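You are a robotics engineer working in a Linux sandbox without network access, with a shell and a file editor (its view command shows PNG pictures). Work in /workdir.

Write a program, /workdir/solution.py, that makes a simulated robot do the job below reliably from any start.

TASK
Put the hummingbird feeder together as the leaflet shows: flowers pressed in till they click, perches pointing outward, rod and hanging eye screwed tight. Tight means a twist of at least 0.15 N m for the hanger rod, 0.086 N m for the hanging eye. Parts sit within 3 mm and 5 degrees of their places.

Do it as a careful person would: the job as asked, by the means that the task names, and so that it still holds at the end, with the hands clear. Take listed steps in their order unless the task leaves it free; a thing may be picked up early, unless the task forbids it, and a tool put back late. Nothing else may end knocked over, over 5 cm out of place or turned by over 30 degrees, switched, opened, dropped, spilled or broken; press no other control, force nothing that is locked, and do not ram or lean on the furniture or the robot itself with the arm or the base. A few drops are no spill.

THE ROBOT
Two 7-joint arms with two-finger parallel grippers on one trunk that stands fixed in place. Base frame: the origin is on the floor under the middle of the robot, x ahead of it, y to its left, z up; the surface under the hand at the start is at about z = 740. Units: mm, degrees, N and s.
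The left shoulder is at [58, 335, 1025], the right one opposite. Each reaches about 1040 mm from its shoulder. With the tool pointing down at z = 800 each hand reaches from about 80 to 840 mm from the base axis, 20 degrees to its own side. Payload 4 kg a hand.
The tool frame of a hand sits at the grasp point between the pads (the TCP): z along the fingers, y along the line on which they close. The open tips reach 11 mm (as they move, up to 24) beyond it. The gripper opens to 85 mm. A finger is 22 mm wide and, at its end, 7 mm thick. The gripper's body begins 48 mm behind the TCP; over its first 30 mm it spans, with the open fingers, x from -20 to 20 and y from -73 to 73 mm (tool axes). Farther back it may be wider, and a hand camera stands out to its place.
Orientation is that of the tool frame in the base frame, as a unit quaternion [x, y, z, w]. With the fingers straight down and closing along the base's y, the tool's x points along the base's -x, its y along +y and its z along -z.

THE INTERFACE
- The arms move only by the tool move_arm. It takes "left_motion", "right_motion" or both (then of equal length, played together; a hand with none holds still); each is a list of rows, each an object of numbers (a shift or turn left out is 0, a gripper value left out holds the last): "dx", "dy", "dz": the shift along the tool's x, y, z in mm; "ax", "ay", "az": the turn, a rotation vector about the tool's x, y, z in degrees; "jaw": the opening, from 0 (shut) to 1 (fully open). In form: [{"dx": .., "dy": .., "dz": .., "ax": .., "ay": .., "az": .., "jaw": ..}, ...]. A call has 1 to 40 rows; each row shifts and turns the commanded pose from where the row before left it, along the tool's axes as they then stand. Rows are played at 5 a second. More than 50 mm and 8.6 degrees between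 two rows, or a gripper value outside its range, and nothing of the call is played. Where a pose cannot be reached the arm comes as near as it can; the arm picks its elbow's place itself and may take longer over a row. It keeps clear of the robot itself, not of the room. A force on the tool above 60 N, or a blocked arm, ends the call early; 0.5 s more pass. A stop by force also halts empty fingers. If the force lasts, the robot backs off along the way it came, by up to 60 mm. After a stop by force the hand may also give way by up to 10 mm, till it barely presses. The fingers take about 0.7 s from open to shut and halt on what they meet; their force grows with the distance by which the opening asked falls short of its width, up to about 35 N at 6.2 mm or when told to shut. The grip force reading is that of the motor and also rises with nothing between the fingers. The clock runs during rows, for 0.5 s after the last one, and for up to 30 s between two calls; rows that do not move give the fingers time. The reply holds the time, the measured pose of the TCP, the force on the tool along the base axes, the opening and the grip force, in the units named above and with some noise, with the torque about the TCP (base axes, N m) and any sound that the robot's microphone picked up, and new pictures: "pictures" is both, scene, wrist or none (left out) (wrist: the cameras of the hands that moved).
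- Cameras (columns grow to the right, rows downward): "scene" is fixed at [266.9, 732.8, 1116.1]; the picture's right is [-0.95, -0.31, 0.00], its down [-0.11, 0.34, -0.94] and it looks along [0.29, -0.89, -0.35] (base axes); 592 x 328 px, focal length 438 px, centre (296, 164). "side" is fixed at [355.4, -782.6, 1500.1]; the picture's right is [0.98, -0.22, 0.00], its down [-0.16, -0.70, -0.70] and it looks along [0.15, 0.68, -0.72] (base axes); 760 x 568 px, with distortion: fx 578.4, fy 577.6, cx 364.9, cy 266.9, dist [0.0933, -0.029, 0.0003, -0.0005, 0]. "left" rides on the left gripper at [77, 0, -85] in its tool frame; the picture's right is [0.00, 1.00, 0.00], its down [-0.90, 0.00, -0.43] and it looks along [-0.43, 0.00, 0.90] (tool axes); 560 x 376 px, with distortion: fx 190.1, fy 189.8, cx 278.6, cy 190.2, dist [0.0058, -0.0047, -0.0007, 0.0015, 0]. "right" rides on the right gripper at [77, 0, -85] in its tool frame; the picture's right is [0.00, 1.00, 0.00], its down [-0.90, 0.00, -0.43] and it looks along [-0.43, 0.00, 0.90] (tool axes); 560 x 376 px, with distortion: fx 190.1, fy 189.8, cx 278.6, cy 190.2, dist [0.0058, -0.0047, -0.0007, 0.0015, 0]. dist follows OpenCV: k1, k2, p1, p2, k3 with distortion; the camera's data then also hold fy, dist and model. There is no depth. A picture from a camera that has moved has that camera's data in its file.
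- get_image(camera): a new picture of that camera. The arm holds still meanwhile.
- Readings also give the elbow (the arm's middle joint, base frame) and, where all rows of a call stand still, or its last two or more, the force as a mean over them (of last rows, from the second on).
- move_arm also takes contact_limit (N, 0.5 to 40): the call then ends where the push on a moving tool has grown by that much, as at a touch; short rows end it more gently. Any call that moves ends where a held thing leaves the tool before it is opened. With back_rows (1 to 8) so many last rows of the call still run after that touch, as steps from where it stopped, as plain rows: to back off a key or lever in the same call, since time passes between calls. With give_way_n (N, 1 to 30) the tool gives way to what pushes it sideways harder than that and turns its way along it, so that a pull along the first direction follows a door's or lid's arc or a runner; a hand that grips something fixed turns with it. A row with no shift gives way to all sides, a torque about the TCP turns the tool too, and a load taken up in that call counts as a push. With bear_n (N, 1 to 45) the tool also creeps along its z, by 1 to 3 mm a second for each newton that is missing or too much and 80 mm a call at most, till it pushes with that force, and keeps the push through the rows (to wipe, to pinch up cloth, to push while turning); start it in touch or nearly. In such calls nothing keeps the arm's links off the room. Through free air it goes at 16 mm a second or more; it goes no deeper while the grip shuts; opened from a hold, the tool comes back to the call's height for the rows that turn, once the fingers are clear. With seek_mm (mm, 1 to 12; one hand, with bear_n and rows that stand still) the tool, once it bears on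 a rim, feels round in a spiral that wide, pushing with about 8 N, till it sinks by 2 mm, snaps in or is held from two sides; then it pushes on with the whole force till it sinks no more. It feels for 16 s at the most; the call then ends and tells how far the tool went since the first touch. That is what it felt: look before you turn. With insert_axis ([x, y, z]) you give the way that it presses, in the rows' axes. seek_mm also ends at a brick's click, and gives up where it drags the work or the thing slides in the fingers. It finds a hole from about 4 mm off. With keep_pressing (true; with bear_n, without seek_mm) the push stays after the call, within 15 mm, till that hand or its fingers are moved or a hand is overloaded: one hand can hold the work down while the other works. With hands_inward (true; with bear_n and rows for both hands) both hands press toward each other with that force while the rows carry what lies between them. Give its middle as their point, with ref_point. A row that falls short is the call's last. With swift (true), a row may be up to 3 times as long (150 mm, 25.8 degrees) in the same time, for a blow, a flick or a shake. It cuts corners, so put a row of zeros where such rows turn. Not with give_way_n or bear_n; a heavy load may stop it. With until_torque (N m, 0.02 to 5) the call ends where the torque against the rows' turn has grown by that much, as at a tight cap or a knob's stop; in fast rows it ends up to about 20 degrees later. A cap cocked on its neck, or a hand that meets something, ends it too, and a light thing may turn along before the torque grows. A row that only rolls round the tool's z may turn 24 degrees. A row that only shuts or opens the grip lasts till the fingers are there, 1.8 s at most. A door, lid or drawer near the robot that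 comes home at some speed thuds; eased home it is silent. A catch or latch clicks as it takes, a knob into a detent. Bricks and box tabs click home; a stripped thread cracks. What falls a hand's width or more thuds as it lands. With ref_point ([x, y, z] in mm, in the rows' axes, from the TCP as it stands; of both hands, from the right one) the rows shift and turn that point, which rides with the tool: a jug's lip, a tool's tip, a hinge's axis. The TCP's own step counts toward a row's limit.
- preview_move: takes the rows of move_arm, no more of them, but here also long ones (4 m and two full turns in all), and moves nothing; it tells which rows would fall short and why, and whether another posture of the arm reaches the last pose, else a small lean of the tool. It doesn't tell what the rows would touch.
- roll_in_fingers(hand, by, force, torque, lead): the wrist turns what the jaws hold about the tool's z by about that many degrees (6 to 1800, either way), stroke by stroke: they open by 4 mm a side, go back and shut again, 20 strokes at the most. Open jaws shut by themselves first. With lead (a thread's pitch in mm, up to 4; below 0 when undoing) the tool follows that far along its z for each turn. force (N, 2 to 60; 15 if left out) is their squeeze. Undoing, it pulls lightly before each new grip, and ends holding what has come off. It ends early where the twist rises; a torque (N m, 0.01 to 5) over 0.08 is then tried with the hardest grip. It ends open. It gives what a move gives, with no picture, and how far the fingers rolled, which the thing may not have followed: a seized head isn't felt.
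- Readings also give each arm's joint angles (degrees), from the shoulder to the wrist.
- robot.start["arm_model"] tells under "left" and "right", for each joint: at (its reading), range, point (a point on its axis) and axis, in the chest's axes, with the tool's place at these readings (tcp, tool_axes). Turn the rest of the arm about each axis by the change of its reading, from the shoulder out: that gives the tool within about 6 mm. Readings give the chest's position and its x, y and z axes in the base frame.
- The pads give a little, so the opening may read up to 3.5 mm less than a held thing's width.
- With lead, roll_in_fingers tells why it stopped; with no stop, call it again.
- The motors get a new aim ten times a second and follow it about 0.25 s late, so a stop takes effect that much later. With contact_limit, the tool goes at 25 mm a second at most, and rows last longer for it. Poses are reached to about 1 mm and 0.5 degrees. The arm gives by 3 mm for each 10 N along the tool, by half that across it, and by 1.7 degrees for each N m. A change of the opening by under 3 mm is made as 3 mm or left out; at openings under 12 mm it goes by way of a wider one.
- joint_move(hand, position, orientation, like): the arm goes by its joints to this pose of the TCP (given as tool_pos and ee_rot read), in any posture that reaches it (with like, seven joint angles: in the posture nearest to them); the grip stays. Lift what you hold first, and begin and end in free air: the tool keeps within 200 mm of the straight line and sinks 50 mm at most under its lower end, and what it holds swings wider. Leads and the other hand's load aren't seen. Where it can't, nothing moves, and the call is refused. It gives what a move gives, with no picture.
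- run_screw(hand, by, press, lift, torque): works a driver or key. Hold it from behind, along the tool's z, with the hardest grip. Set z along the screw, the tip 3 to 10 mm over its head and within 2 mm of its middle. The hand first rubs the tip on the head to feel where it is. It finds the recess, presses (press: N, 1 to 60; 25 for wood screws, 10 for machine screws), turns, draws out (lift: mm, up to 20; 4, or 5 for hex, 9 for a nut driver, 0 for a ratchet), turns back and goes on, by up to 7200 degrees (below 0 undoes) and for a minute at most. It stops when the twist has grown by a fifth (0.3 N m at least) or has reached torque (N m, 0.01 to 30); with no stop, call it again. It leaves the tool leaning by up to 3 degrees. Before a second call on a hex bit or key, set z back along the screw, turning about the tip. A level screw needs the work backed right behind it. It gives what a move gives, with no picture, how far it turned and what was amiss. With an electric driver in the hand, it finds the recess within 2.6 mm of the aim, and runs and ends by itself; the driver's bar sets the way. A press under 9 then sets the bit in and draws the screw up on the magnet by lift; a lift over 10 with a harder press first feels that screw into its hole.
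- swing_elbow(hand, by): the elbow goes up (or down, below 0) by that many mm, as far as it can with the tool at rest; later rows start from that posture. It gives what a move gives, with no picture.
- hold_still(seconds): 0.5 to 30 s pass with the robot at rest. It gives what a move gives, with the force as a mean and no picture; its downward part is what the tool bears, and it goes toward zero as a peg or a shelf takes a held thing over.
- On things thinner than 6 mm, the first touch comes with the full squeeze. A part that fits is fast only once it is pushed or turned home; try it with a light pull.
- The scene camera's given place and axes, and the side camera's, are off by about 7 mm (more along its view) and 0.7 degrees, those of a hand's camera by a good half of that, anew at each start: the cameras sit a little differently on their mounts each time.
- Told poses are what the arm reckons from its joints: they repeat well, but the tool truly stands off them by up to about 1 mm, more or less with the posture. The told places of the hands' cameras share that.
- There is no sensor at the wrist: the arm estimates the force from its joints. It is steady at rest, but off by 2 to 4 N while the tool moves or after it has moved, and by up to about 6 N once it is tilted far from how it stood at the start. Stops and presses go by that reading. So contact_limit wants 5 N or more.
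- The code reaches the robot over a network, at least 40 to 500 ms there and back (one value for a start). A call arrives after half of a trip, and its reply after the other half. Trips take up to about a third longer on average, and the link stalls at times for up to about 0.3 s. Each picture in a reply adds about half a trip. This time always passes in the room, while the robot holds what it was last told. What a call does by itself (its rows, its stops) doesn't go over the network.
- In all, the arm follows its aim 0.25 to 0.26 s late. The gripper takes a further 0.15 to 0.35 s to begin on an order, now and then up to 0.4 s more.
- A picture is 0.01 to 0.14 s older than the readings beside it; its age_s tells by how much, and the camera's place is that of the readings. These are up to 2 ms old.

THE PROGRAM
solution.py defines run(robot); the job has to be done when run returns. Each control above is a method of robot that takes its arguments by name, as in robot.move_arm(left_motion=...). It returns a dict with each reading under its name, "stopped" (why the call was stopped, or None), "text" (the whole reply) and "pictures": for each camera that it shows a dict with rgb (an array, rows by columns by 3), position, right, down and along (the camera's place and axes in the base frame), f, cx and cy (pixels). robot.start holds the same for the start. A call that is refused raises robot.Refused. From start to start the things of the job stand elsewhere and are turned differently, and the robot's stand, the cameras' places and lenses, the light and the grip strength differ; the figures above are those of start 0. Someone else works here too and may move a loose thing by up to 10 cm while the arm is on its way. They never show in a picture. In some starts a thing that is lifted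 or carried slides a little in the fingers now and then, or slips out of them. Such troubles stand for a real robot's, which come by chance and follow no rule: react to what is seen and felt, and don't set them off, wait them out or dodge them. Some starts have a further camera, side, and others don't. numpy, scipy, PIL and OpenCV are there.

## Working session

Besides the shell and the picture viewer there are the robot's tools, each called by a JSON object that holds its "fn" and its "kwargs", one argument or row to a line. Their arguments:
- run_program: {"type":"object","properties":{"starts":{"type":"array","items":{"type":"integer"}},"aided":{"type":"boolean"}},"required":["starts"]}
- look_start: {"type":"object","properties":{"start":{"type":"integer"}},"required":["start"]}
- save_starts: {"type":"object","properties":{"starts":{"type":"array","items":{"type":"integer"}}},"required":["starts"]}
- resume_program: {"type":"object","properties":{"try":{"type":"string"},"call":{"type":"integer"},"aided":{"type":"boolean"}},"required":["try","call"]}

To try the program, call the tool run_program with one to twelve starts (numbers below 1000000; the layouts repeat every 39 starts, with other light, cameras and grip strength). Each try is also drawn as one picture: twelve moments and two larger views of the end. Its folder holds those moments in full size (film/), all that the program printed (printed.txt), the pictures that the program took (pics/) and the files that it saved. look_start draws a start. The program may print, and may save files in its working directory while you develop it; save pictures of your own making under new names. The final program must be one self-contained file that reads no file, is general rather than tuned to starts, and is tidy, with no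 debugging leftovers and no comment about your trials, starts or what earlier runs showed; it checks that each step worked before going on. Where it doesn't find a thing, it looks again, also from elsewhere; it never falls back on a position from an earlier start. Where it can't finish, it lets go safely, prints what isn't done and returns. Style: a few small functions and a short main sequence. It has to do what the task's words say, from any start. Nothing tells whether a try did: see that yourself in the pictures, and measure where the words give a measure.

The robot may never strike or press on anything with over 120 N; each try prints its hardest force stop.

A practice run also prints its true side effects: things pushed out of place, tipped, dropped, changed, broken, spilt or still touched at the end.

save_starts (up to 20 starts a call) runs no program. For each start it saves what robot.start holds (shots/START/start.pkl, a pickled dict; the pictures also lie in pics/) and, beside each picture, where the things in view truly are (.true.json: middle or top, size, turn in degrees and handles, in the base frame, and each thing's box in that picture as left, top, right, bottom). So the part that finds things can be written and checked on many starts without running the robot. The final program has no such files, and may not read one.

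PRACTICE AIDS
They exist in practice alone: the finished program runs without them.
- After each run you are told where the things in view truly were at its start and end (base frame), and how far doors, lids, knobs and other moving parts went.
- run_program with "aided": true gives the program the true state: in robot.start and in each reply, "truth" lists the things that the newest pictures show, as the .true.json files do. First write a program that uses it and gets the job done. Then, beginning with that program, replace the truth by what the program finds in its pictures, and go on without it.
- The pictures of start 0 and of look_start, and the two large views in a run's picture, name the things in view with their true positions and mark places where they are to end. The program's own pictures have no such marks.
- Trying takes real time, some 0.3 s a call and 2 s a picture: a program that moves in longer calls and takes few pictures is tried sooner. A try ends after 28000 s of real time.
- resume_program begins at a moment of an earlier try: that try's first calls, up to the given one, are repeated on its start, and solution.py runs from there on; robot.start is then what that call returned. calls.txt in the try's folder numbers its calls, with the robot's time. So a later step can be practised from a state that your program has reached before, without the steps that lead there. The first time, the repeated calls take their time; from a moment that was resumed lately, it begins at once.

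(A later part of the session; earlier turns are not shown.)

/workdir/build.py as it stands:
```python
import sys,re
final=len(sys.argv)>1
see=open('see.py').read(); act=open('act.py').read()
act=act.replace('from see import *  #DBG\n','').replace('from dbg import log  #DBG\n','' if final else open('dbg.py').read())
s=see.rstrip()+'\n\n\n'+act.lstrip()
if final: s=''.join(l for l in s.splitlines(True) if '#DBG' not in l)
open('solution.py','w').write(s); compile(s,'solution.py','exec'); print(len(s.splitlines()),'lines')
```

```bash
cd /workdir && ls && wc -l see.py act.py dbg.py build.py dry.py && cat see.py
```

```text
P.json
P2.json
P3.json
__pycache__
act.py
build.py
core.py
dbg.py
dev.py
dry.py
ex1.py
ex2.py
ex3.py
ex4.py
ex5.py
ex6.py
ex7.py
ex8.py
ex9.py
exlib.py
lib0.py
m1.py
m2.py
m3.py
mont.py
pics
runs
see.py
shots
solution.py
start0
sv.py
t1.py
t10.py
t11.py
t12.py
t13.py
t14.py
t2.py
t3.py
t4.py
t5.py
t6.py
t7.py
t8.py
t9.py
tab.py
v
  544 see.py
  689 act.py
   17 dbg.py
    7 build.py
   57 dry.py
 1314 total
"""Puts the hummingbird feeder together: cover, flowers, perches, washer, rod, moat and eye.

The parts are found by fitting models to their outlines in the pictures of the hand cameras.
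Grasps and paths are planned over a height map of all that stands on the table.
Poses are 4 x 4 matrices in the base frame; a part's origin is the middle of its foot.
"""
from collections import namedtuple
from copy import copy
from functools import lru_cache
from itertools import product

import cv2
import numpy as np
from scipy.optimize import least_squares
from scipy.spatial import KDTree
from scipy.spatial.transform import Rotation

TABLE = 740.0
UP = np.array([0.0, 0.0, 1.0])
norm, inverse = np.linalg.norm, np.linalg.inv


class Trouble(Exception):
    """A step did not work."""


# ---------------------------------------------------------------- geometry

def rot(axis, degrees):
    """Rotation matrix about 'x', 'y', 'z' or a unit vector."""
    if isinstance(axis, str):
        axis = np.eye(3)['xyz'.index(axis)]
    return cv2.Rodrigues(np.radians(degrees) * np.asarray(axis, float))[0]


def pose(place=(0, 0, 0), axes=np.eye(3)):
    frame = np.eye(4)
    frame[:3, :3], frame[:3, 3] = axes, place
    return frame


def apply(frame, points):
    return np.asarray(points, float) @ frame[:3, :3].T + frame[:3, 3]


def shifted(frame, shift):
    return pose(frame[:3, 3] + shift, frame[:3, :3])


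def twist(six):
    """The pose for a shift (mm) and a rotation vector (degrees)."""
    return pose(six[:3], cv2.Rodrigues(np.radians(np.asarray(six[3:], float)))[0])


def untwist(frame):
    return np.r_[frame[:3, 3], Rotation.from_matrix(frame[:3, :3]).as_rotvec(degrees=True)]


def heading(vector):
    return np.degrees(np.arctan2(vector[..., 1], vector[..., 0]))


def angle(a, b):
    return np.degrees(np.arccos(np.clip(a @ b, -1, 1)))


def upright(frame):
    return frame[2, 2] > 0.99


def apart(a, b):
    """The level distance between two poses."""
    return norm(a[:2, 3] - b[:2, 3])


def lathe(*profile, at=(0, 0), sides=32):
    """Points of a convex body of revolution, given as (radius, height) pairs."""
    a = np.arange(sides) * 2 * np.pi / sides
    return np.concatenate([np.c_[at[0] + r * np.cos(a), at[1] + r * np.sin(a), np.full(sides, z)]
                           for r, z in profile])


def box(xs, ys, zs):
    return np.array(list(product(xs, ys, zs)), float)


def fourfold(*pieces):
    return [piece @ rot('z', 90 * k).T for k in range(4) for piece in pieces]


def torus(radius, thick, height, sides=16):
    """An upright ring in the x-z plane, as convex pieces."""
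    section = lathe((thick, 0), at=(radius, 0), sides=8)
    cuts = [section @ rot('y', 360 * k / sides).T + [0, 0, height] for k in range(sides + 1)]
    return [np.r_[a, b] for a, b in zip(cuts, cuts[1:])]


# ---------------------------------------------------------------- the parts

ROUND = range(0, 360, 20)
ANY = range(-180, 180, 10)

# A way to take a part: across `width` at `height` on its axis, the tips `depth` beyond that point.
# `yaws` turn the closing line about the part's axis, `leans` turn the tool about the closing line.
Grip = namedtuple('Grip', 'height width depth yaws leans', defaults=(ROUND, (0,)))


class Part:
    """A shape of convex pieces. `rests` are the ways it can lie, as (tilt, spin about its axis);
    `yaws` are the turns in which it looks different when upright."""

    def __init__(self, name, colour, pieces, grips=(), rests=(), yaws=(0,), hue=None):
        self.name, self.colour, self.pieces, self.grips, self.yaws, self.hue = name, colour, pieces, grips, yaws, hue
        self.points = np.concatenate(pieces)
        self.radius = norm(self.points[:, :2], axis=1).max()
        self.middle = np.array([0, 0, self.points[:, 2].max() / 2])
        self.rests = [np.eye(3)] + [rot('x', tilt) @ rot('z', spin) for tilt, spin in rests]

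    def lying(self, axes, place, floor=TABLE):
        """The pose on a floor with these axes, the middle over a place."""
        return pose((*(place[:2] - (axes @ self.middle)[:2]), floor - (self.points @ axes[2]).min()), axes)


BOWL = Part('bowl', 'white', [lathe((50, 0), (66, 11), (69.5, 24), (69.6, 37), sides=64),
                              lathe((3.7, 37), (3.7, 64), (2.7, 76), sides=12)], [Grip(52, 7.4, 11)])
COVER = Part('cover', 'red', [lathe((75.3, 0.5), (75.3, 10.8), sides=72), lathe((16, 11), (16, 29))]
             + fourfold(box((60, 97.9), (-9.5, 9.5), (6.1, 10.8)), box((83.2, 89.8), (-3.3, 3.3), (11, 26)),
                        lathe((9, 11), (9, 22), at=(47, 0), sides=12)),
             [Grip(21, 32, 8, range(45, 360, 90), (0, -15, 15))], yaws=range(0, 90, 10))
FLOWER = Part('flower', 'gold', [lathe((2.8, 0), (3.8, 3), (3.8, 12), sides=12),
                                 lathe((12.3, 11), (12.7, 19), (12, 19.8))],
              [Grip(16.5, 25.4, 7, ROUND, ANY)], [(50, 0), (90, 0), (180, 0)], hue=48)
PERCH = Part('perch', 'green', [box((-8, 8), (-8, 8), (0, 16)), box((8, 37), (-2.75, 2.75), (0.5, 5)),
                                lathe((1.3, -20.8), (2.65, -18.6), (2.65, 18.6), (1.3, 20.8), sides=10)
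                                @ rot('x', 90).T + [37.5, 0, 2.65]],
             [Grip(9, 16, 6, (0,), range(-220, 51, 10)), Grip(9, 16, 6, (180,), range(-50, 221, 10)),
              Grip(12, 16, 4.5, (90, 270), (-60, -50, -30, -20, -10, 10, 20, 30, 50, 60))],
             [(160, -90), (90, 16), (-90, -16)], ROUND)
WASHER = Part('washer', 'black', [lathe((12.4, 0), (12.9, 0.5), (12.9, 7.5), (12.4, 8))],
              [Grip(4, 25.8, 2, ROUND, ANY)], [(90, 0)])
ROD = Part('rod', 'gold', [lathe((11.4, 0), (12.4, 1), (12.4, 14.2), (11.4, 15.2)),
                           lathe((3.7, 15), (3.7, 87), sides=12), lathe((8.7, 87), (8.7, 90)),
                           lathe((2.7, 90), (2.7, 128.5), sides=12)],
           [Grip(104, 5.4, 11), Grip(112, 5.4, 10, ROUND, (-35, -25, -15, 15, 25, 35)),
            Grip(45, 7.4, 6, ROUND, (-55, -45, 45, 55))], [(93, 0)], hue=41)
MOAT = Part('moat', 'red', [lathe((24.2, 0), (26.9, 2.8), (26.9, 25.5), (26.2, 26.2), sides=48),
                            lathe((7, 26), (7, 30), sides=12)], [Grip(18, 53.8, 8, ROUND, ANY)], [(90, 0), (169, 0)])
EYE = Part('eye', 'gold', [lathe((10.7, 0), (11.7, 1), (11.7, 12.6), (11.2, 13.2)),
                           lathe((8, 13), (5, 16), sides=12)] + torus(11.9, 2.1, 27.4),
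           [Grip(27.4, 4.2, 10.4, (0, 180)), Grip(27.4, 28, 5, (90, 270), range(-115, 116, 10)),
            Grip(7, 23.4, 5, ROUND, range(-115, 116, 10))],
           [(90, 0), (90, 45), (90, -45), (90, 90), (108, 0)], range(0, 180, 20), hue=41)
RACK = Part('rack', 'wood', [box((-115, 115), (-20, 20), (0, 6))]
            + [lathe((8.7, 6), (8.7, 20), at=(x, 0), sides=12) for x in (-90, -30, 30, 90)], yaws=range(0, 180, 10))
LEAFLET = Part('leaflet', 'white', [np.r_[box([k * 13.5], (-210, 210), [k * 26.5]),
                                          box([k * 13.5 + 13.5], (-210, 210), [k * 26.5 + 26.5])]
                                    for k in range(10)])
PADS = Part('pads', 'black', [box((-11, 9), (42.5 * side, 46 * side), (-2, 10)) for side in (1, -1)])
LOOSE = (COVER, BOWL, MOAT, PERCH, WASHER, ROD, EYE, FLOWER)

# Per colour: hue range, least saturation, and the mix of R, G and B that falls across its outline.
Colour = namedtuple('Colour', 'hues saturation mix')
COLOURS = {
    'red': Colour((-40, 12), 0.2, (1, -1, 0)),
    'wood': Colour((12, 31), 0.25, (1, 0, -1)),
    'gold': Colour((32, 66), 0.30, (0, 1, -1)),
    'green': Colour((75, 195), 0.10, (-1, 0, 0)),
    'white': Colour((195, 290), 0.07, (-0.7, 0, 1)),
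    'black': Colour((-60, 300), 0.0, (-1, 0, 0)),
}


def tip_reach(gap):
    """How far the finger tips stand beyond the TCP at an opening."""
    return np.sqrt(57.15 ** 2 - (gap / 2 - 5.5) ** 2) - 32.5


def gripper_pieces(gap):
    """The gripper as convex pieces in the tool frame."""
    tip, y = tip_reach(gap), gap / 2
    finger = [np.r_[box((-11, 11), (y, y + 7.5), (tip - 38, tip)), box((-8, 8), (y + 13,), (tip - 38, tip - 25))],
              box((-14, 14), (y + 1, y + 28), (tip - 55, tip - 38)),
              np.r_[box((-20, 20), (y, y + 14), (tip - 50, tip - 40)), box((-20, 20), (5, 20), (-90, -75))],
              np.r_[box((-14, 14), (y + 18, y + 31), (tip - 55, tip - 42)),
                    box((-14, 14), (y / 1.6 + 28, y / 1.6 + 47), (-95, -80))]]
    return finger + [piece * [1, -1, 1] for piece in finger] + [
        box((-20, 20), (-40, 40), (-70, -48)), lathe((40, -68), (40, -75), sides=16)]


# ---------------------------------------------------------------- pictures

CAMERA = pose((77, 0, -85), rot('y', -25.4) @ rot('z', 90))


def on_table(places):
    return (abs(places[..., 0] - 600) < 400) & (abs(places[..., 1] + 50) < 750)


class View:
    """An undistorted picture of a hand camera, in which the table is neutral grey."""

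    def __init__(self, picture, mount, gap):
        self.focal = np.array([picture['f'], picture.get('fy', picture['f'])])
        self.centre = np.array([picture['cx'], picture['cy']])
        lens = np.array([[self.focal[0], 0, self.centre[0]], [0, self.focal[1], self.centre[1]], [0, 0, 1]])
        self.shape = picture['rgb'].shape[:2]
        maps = cv2.initUndistortRectifyMap(lens, np.array(picture.get('dist', [0.0] * 5), float), None, lens,
                                           self.shape[::-1], cv2.CV_32FC1)
        rgb = cv2.remap(np.float32(picture['rgb']), *maps, cv2.INTER_CUBIC, borderMode=cv2.BORDER_REPLICATE)
        axes = Rotation.from_matrix(np.array([picture[k] for k in ('right', 'down', 'along')]).T).as_matrix()
        self.told = pose(picture['position'], axes)
        self.mount_at(mount)
        self.free = np.zeros(self.shape, bool)
        self.free[2:-2, 2:-2] = True
        self.hide(gripper_pieces(gap), self.told @ inverse(CAMERA))
        self.rgb = cv2.GaussianBlur(rgb / self.table_colour(np.maximum(cv2.blur(rgb, (5, 5)), 1)), (0, 0), 0.6)
        self.cache = {}

    def mount_at(self, mount):
        self.frame = self.told @ mount
        self.back = inverse(self.frame)

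    def table_colour(self, rgb):
        """The table's colour at each pixel; its tint drifts smoothly with shade and glare."""
        pixels = np.indices(self.shape)[::-1].transpose(1, 2, 0)
        u, v = np.float32((pixels - self.centre) / self.shape[::-1] * 2).transpose(2, 0, 1)
        terms = np.dstack([u ** 0, u, v, u * u, u * v, v * v])
        plain = self.free & (rgb.min(2) > 0.55 * rgb.max(2)) & (rgb.max(2) > 35) & (rgb[..., 2] < 0.97 * rgb[..., 0])
        plain = (plain & on_table(self.cast(pixels, TABLE)))[::6, ::6]
        plain |= plain.sum() < 60
        seen, basis = rgb[::6, ::6][plain], terms[::6, ::6][plain]
        tint = np.log(seen / seen[:, 1:2])
        drift = np.vstack([np.median(tint, 0), np.zeros((5, 3))])
        for _ in range(4):
            weighted = basis.T / (1 + (norm(tint - basis @ drift, axis=1) / 0.04) ** 4)
            drift = np.linalg.solve(weighted @ basis + np.diag([1e-3, 4, 4, 8, 8, 8]), weighted @ tint)
        return np.float32(np.median(seen[:, 1]) * np.exp(terms @ drift))

    def project(self, points):
        local = apply(self.back, points)
        return local[..., :2] / np.maximum(local[..., 2:], 8.0) * self.focal + self.centre

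    def cast(self, pixels, height):
        """Where the rays through pixels meet the level plane at a height."""
        flat = (np.asarray(pixels, float) - self.centre) / self.focal
        ray = np.concatenate([flat, np.ones_like(flat[..., :1])], -1) @ self.frame[:3, :3].T
        return self.frame[:3, 3] + ray * (height - self.frame[2, 3]) / np.minimum(ray[..., 2:], -0.02)

    def range(self, frame):
        return norm(frame[:3, 3] - self.frame[:3, 3])

    def paint(self, pieces, frame, fine=1, corner=(0, 0), shape=None):
        """A body's silhouette, in the whole picture or in a window of it."""
        mask = np.zeros(np.multiply(self.shape if shape is None else shape, fine), np.uint8)
        pixels = (self.project(apply(frame, np.concatenate(pieces))) - corner + 0.5) * fine - 0.5
        pixels = np.int32(np.round(np.clip(pixels, -2e3 * fine, 2e3 * fine) * 8))
        for piece in np.split(pixels, np.cumsum([len(piece) for piece in pieces])[:-1]):
            cv2.fillConvexPoly(mask, cv2.convexHull(piece), 1, shift=3)
        return mask

    def hide(self, pieces, frame):
        self.free &= cv2.dilate(self.paint(pieces, frame), np.ones((5, 5), np.uint8)) == 0

    def sample(self, layer, points):
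        """A layer's values where points appear, and zero where they are out of sight."""
        u, v = np.moveaxis(np.int32(np.clip(self.project(points).round(), 0, np.subtract(self.shape[::-1], 1))), -1, 0)
        return layer[v, u] * self.free[v, u]

    def shows(self, part, frame):
        """The share of a part that is in sight."""
        return self.sample(self.free, apply(frame, part.points)).mean()

    def mask(self, colour):
        if colour not in self.cache:
            hue, saturation, value = cv2.split(cv2.cvtColor(np.maximum(self.rgb, 1e-3), cv2.COLOR_RGB2HSV))
            (low, high), least, _ = COLOURS[colour]
            mask = ((hue - low) % 360 <= high - low) & (saturation >= least)
            if colour in ('green', 'black'):
                shade = value / cv2.blur(cv2.morphologyEx(value, cv2.MORPH_CLOSE, np.ones((71, 71))), (9, 9))
                green = (self.rgb[..., 1] > 1.15 * self.rgb[..., 0]) & (self.rgb[..., 1] > self.rgb[..., 2])
                mask &= shade < 0.85 if colour == 'green' else (shade < 0.5) & (saturation < 0.35) & ~green
            if colour == 'gold':  # shaded brass is as brown as wood, but comes in thin strips
                wide = cv2.dilate(cv2.morphologyEx(self.mask('wood'), cv2.MORPH_OPEN, np.ones((6, 6))), np.ones((9, 9)))
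                mask |= self.mask('wood') > wide
            self.cache[colour] = np.uint8(mask & (value > (0.4 if colour == 'white' else 0.04)))
        return self.cache[colour]

    def layers(self, colour):
        """The colour's contrast channel and its softened mask."""
        if (colour, 'layers') not in self.cache:
            self.cache[colour, 'layers'] = (self.rgb @ np.float32(COLOURS[colour].mix),
                                            cv2.GaussianBlur(np.float32(self.mask(colour)), (0, 0), 1.0))
        return self.cache[colour, 'layers']

    def patches(self, colour):
        """A label for each patch of a colour."""
        mask = self.mask(colour) & self.free
        return cv2.connectedComponents(cv2.morphologyEx(mask, cv2.MORPH_CLOSE, np.ones((3, 3))))[1] * mask

    def match(self, part, frame):
        """How well a part's silhouette and the patches of its colour under it cover each other."""
        labels, body = self.patches(part.colour), (self.paint(part.pieces, frame) > 0) & self.free
        both = body & (labels > 0)
        if not both.any():
            return 0.0
        share = both.sum() / (body | np.isin(labels, np.unique(labels[both]))).sum()
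        red, green, blue = self.rgb[both].mean(0)
        return share * (1 - min(0.3, 0.03 * abs(60 * (green - blue) / (red - blue) - part.hue)) if part.hue else 1)


def outline(view, pieces, frame):
    """Points of a body's visible outline (in its own frame), their pixels and outward normals."""
    points, normals = [], []
    for piece in pieces:
        pixels = view.project(apply(frame, piece))
        hull = cv2.convexHull(np.float32(pixels), returnPoints=False)[:, 0]
        sides = pixels[np.roll(hull, -1)] - pixels[hull]
        length = norm(sides, axis=1) + 1e-9
        along = np.arange(0.75, min(length.sum(), 3000), 1.5)
        k = np.searchsorted(np.cumsum(length), along)
        share = (1 - (np.cumsum(length)[k] - along) / length[k])[:, None]
        points.append(piece[hull[k]] * (1 - share) + piece[np.roll(hull, -1)[k]] * share)
        normals.append(sides[k][:, ::-1] * [1, -1] / length[k, None])
    points, normals = np.concatenate(points), np.concatenate(normals)
    pixels = view.project(apply(frame, points))
    keep = view.sample(view.free, apply(frame, points))
    if keep.any():
        corner = np.floor(pixels[keep].min(0)) - 4
        body = view.paint(pieces, frame, 3, corner, np.int32(pixels[keep].max(0) - corner + 5)[::-1])
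        for out in (0.9, 2.2):
            probe = np.int32((pixels[keep] + out * normals[keep] - corner + 0.5) * 3)
            keep[keep] = body[probe[:, 1], probe[:, 0]] == 0
    return points[keep], pixels[keep], normals[keep]


def find_edges(view, colour, pixels, normals, span):
    """How far along the normals the colour's edge lies, and whether there is one."""
    contrast, inside = view.layers(colour)
    steps = np.arange(-span - 2, span + 2.01, 0.5)
    where = np.float32(pixels[:, None] + steps[:, None] * normals[:, None])
    profile = cv2.remap(contrast, where, None, cv2.INTER_CUBIC, borderMode=cv2.BORDER_REPLICATE)
    member = cv2.remap(inside, where, None, cv2.INTER_LINEAR)
    fall = profile[:, 2:-4] - profile[:, 4:-2]
    rank = fall[:, 1:] * np.clip(member[:, 1:-6] - 0.6 * member[:, 7:], 0, 1) / (1 + (steps[4:-3] / span) ** 2)
    k, rows = rank[:, :-1].argmax(1) + 2, np.arange(len(pixels))
    fall = np.pad(fall, ((0, 0), (1, 1)), 'edge')
    k = np.clip(k + np.argmax([fall[rows, k + d] for d in (-1, 0, 1)], 0) - 1, 1, fall.shape[1] - 2)
    before, peak, after = (fall[rows, k + d] for d in (-1, 0, 1))
    nudge = np.clip(0.5 * (before - after) / np.minimum(before - 2 * peak + after, -1e-6), -1, 1)
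    return steps[k + 2] + 0.5 * nudge, rank.max(1) > 0.008


def fit(sightings, place, spread, spans=(6, 4, 2.5, 1.5, 1.5)):
    """Move models onto their outlines. `sightings` are (view, part) pairs, and `place(x, k)` gives
    the pose in sighting k for the parameters x, which are expected within `spread` of zero.
    Returns x and, for each sighting, the share of the outline that lies on an edge."""
    spread = np.asarray(spread, float)
    x, loose, support = np.zeros(len(spread)), spread > 0, np.zeros(len(sightings))
    for span in spans:
        slopes, misses = [np.zeros((0, loose.sum()))], [np.zeros(0)]
        for k, (view, part) in enumerate(sightings):
            points, pixels, normals = outline(view, part.pieces, place(x, k))
            if len(points) < 6:
                continue
            miss, seen = find_edges(view, part.colour, pixels, normals, span)
            support[k] = np.mean(seen & (abs(miss) < 1.3))
            slope = [((view.project(apply(place(x + 0.01 * unit, k), points)) - pixels) * normals).sum(1) / 0.01
                     for unit in np.eye(len(x))[loose]]
            slopes.append(np.transpose(slope)[seen])
            misses.append(miss[seen])
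        slope, miss, step = np.concatenate(slopes), np.concatenate(misses), np.zeros(loose.sum())
        stiffness = spread[loose] ** -2
        for _ in range(4):
            weighted = slope.T / (1 + ((miss - slope @ step) / (0.45 * span)) ** 2)
            step = np.linalg.solve(weighted @ slope + np.diag(stiffness), weighted @ miss - stiffness * x[loose])
        x[loose] += step
    return x, support


SLIDING, PROPPED = (9, 9, 0, 0, 0, 12), (9, 9, 6, 12, 12, 12)


def refine(views, part, frame, spread=SLIDING, axes=np.eye(3), **options):
    """Fit one part's pose; `spread` is its freedom along and about `axes` (mm, degrees)."""
    pivot = pose(apply(frame, part.middle), axes)
    rest = inverse(pivot) @ frame
    x, support = fit([(view, part) for view in views], lambda x, k: pivot @ twist(x) @ rest, spread, **options)
    return pivot @ twist(x) @ rest, support.mean()


# ---------------------------------------------------------------- finding things

class Thing:
    """A part somewhere, and how well the pictures bear that out."""

    def __init__(self, part, frame, score=1.0):
        self.part, self.frame, self.score = part, frame, score
        self.middle = apply(frame, part.middle)

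    def clashes(self, other):
        return norm((self.middle - other.middle)[:2]) < (20 if self.part.colour == other.part.colour else 12)


def best(things):
    return max(things, key=lambda thing: thing.score)


def guesses(view, part, patch, floor):
    """Poses of a part on a floor that match a patch of pixels: the best for each way of lying."""
    corner = np.maximum(patch.min(0) - 25, 0)
    shape = (np.minimum(patch.max(0) + 25, view.shape[::-1]) - corner)[::-1]
    free = view.free[corner[1]:, corner[0]:][:shape[0], :shape[1]]
    centre, found = patch.mean(0), []
    for rest in part.rests:
        matches = []
        for yaw in part.yaws if abs(rest[2, 2]) > 0.99 else ROUND:
            frame = part.lying(rot('z', yaw) @ rest, view.cast(centre, floor + 12), floor)
            for _ in range(3):
                body = view.paint(part.pieces, frame, 1, corner, shape) & free
                area = body.sum()
                if not 0.3 < area / len(patch) < 3:
                    break
                both = body[tuple((patch - corner).T[::-1])].sum()
                matches.append(Thing(part, frame, both / (area + len(patch) - both)))
                drawn = np.argwhere(body).mean(0)[::-1] + corner
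                frame = shifted(frame, view.cast(centre, floor + 12) - view.cast(drawn, floor + 12))
            if not matches:
                break
        found += [best(matches)] if matches else []
    return [thing for thing in found if thing.score > 0.4 and view.shows(part, thing.frame) > 0.6]


def confirm(views, guess, spread=SLIDING):
    """Fit a guess to the nearest views that show it, and rate the result."""
    part, frame = guess.part, guess.frame
    views = sorted((view for view in views if view.shows(part, frame) > 0.6), key=lambda view: view.range(frame))[:3]
    if not views:
        return Thing(part, frame, 0)
    frame, support = refine(views, part, frame, spread)
    score = np.median([view.match(part, frame) for view in views]) * (0.5 + 0.5 * support)
    return Thing(part, frame, score + 0.04 * upright(frame) - (0.07 if spread[2] else 0) - (spread[2] and len(views) < 2))


def detect(view, views, parts, known):
    """The things that explain the coloured patches of a view, borne out by `views`."""
    things = []
    decks = [(apply(thing.frame, thing.part.pieces[0])[:, 2].max(), view.paint(thing.part.pieces[:1], thing.frame))
             for thing in known if thing.part in (COVER, RACK)]
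    for colour in dict.fromkeys(part.colour for part in parts):
        labels = view.patches(colour)
        areas = np.bincount(labels.ravel())
        for thing in known:
            if thing.part.colour in (colour, 'white'):
                labels[cv2.dilate(view.paint(thing.part.pieces, thing.frame), np.ones((7, 7))) > 0] = 0
        for label in np.flatnonzero(np.bincount(labels.ravel(), minlength=len(areas))[1:] > 20 + 0.1 * areas[1:]) + 1:
            patch = np.argwhere(labels == label)[:, ::-1]
            if not on_table(view.cast(patch.mean(0), TABLE + 30)):
                continue
            floors = [TABLE] + [floor for floor, deck in decks if deck[labels == label].mean() > 0.5]
            rivals = [guess for part in parts if part.colour == colour
                      for floor in floors for guess in guesses(view, part, patch, floor)]
            rivals = [confirm(views, guess) for guess in sorted(rivals, key=lambda guess: -guess.score)[:6]]
            if rivals and len(views) > 1 and best(rivals).score < 0.8:
                rivals += [confirm(views, rival, PROPPED) for rival in sorted(rivals, key=lambda rival: -rival.score)[:3]]
            things += [best(rivals)] if rivals else []
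    return [thing for thing in things if thing.score > 0.45]


def gather(views, parts, known, expected=()):
    """The things that the views show besides the known ones; of rival readings the best is kept."""
    things = []

    def enter(thing):
        rivals = [other for other in things + known if thing.clashes(other)]
        if all(thing.score > other.score and other not in known for other in rivals):
            things[:] = [other for other in things if other not in rivals] + [thing]

    for thing in (confirm(views, thing) for thing in expected):
        if thing.score > 0.45:
            enter(thing)
    for view in views:
        for thing in detect(view, views, parts, known + [thing for thing in things if thing.score > 0.85]):
            enter(thing)
    return things


def find_leaflet(views):
    """The leaflet's pose: the one that covers most paper and least else."""
    probes = box((-1.5, -0.5, 0.5, 1.5, 3, 5), np.linspace(-272.5, 272.5, 23), [0])
    probes = probes @ [[13.5, 0, 26.5], [0, 1, 0], [0, 0, 0]]
    inside = (probes[:, 0] > 0) & (abs(probes[:, 1]) < 210)
    probes[:, 2] = np.maximum(probes[:, 2], 0)
    frames = [pose((x, y, TABLE), rot('z', yaw))
              for x, y, yaw in product(range(650, 1000, 15), range(-300, 301, 25), range(-20, 21, 5))]
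    points = np.array([apply(frame, probes) for frame in frames])
    paper = sum(view.sample(np.int32(view.mask('white') | view.mask('red')), points) for view in views)
    other = sum(np.int32(view.sample(view.free, points)) for view in views) - paper
    votes = np.where(inside, paper - 2 * other, -paper).sum(1)
    return refine(views, LEAFLET, frames[np.argmax(votes)], (20, 20, 0, 0, 0, 4), spans=(16, 12, 8, 5, 3))[0]


def find_edge(views):
    """The x at which the table begins."""
    xs = np.arange(150, 450, 10)
    points = box(xs, range(-400, 401, 20), [TABLE]).reshape(len(xs), -1, 3)
    beyond = sum(view.sample(np.int32(view.mask('wood') | view.mask('black') | view.mask('white')) - 0.5, points)
                 for view in views).sum(1)
    return xs[beyond >= 0].max(initial=150) + 10


def pads_seen(view):
    """The pixel at which a view shows the middle between the open pads."""
    view, tool = copy(view), view.told @ inverse(CAMERA)
    view.free = np.pad(np.ones(np.subtract(view.shape, 2), bool), 1)
    return view.project(refine([view], PADS, tool, (5, 5, 5, 0, 0, 0), tool[:3, :3], spans=(5, 3, 2, 1.5))[0][:3, 3])


def calibrate(views, known):
    """Find how a camera sits on its mount: its views have to agree on where things stand,
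    and to show the fingers where they are."""
    seen = [(view, thing) for view in views for thing in detect(view, [view], LOOSE, known)
            if upright(thing.frame) and thing.score > 0.6 and view.shows(thing.part, thing.frame) > 0.8]
    column = None
    for tolerance in (30, 8):
        middles = np.array([thing.middle for _, thing in seen])
        pixels = [view.project(middle) for (view, _), middle in zip(seen, middles)]
        weight = np.array([(250 / view.range(thing.frame)) ** 2 * thing.score for view, thing in seen])
        same = np.array([[a.part is b.part and apart(a.frame, b.frame) < tolerance for _, b in seen] for _, a in seen])
        average = same * weight ** 2 / (same @ weight ** 2)[:, None]

        def misfit(six):
            for view in views:
                view.mount_at(twist(six))
            places = np.array([view.cast(pixel, z) for (view, _), pixel, z in zip(seen, pixels, middles[:, 2])])
            middle = views[0].project((views[0].told @ inverse(CAMERA))[:3, 3])[0]
            return np.r_[((places - average @ places)[:, :2] * weight[:, None]).ravel(),
                         six / [30, 30, 50, 2, 2, 2], [middle - (column or middle)] * 20]

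        six = least_squares(misfit, np.zeros(6), loss='soft_l1', f_scale=0.4).x
        misfit(six)
        column = np.median([pads_seen(view)[0] for view in views])
        seen = [(view, confirm([view], Thing(thing.part, shifted(thing.frame, view.cast(pixel, middle[2]) - middle))))
                for (view, thing), pixel, middle in zip(seen, pixels, middles)]
    return twist(six)
```

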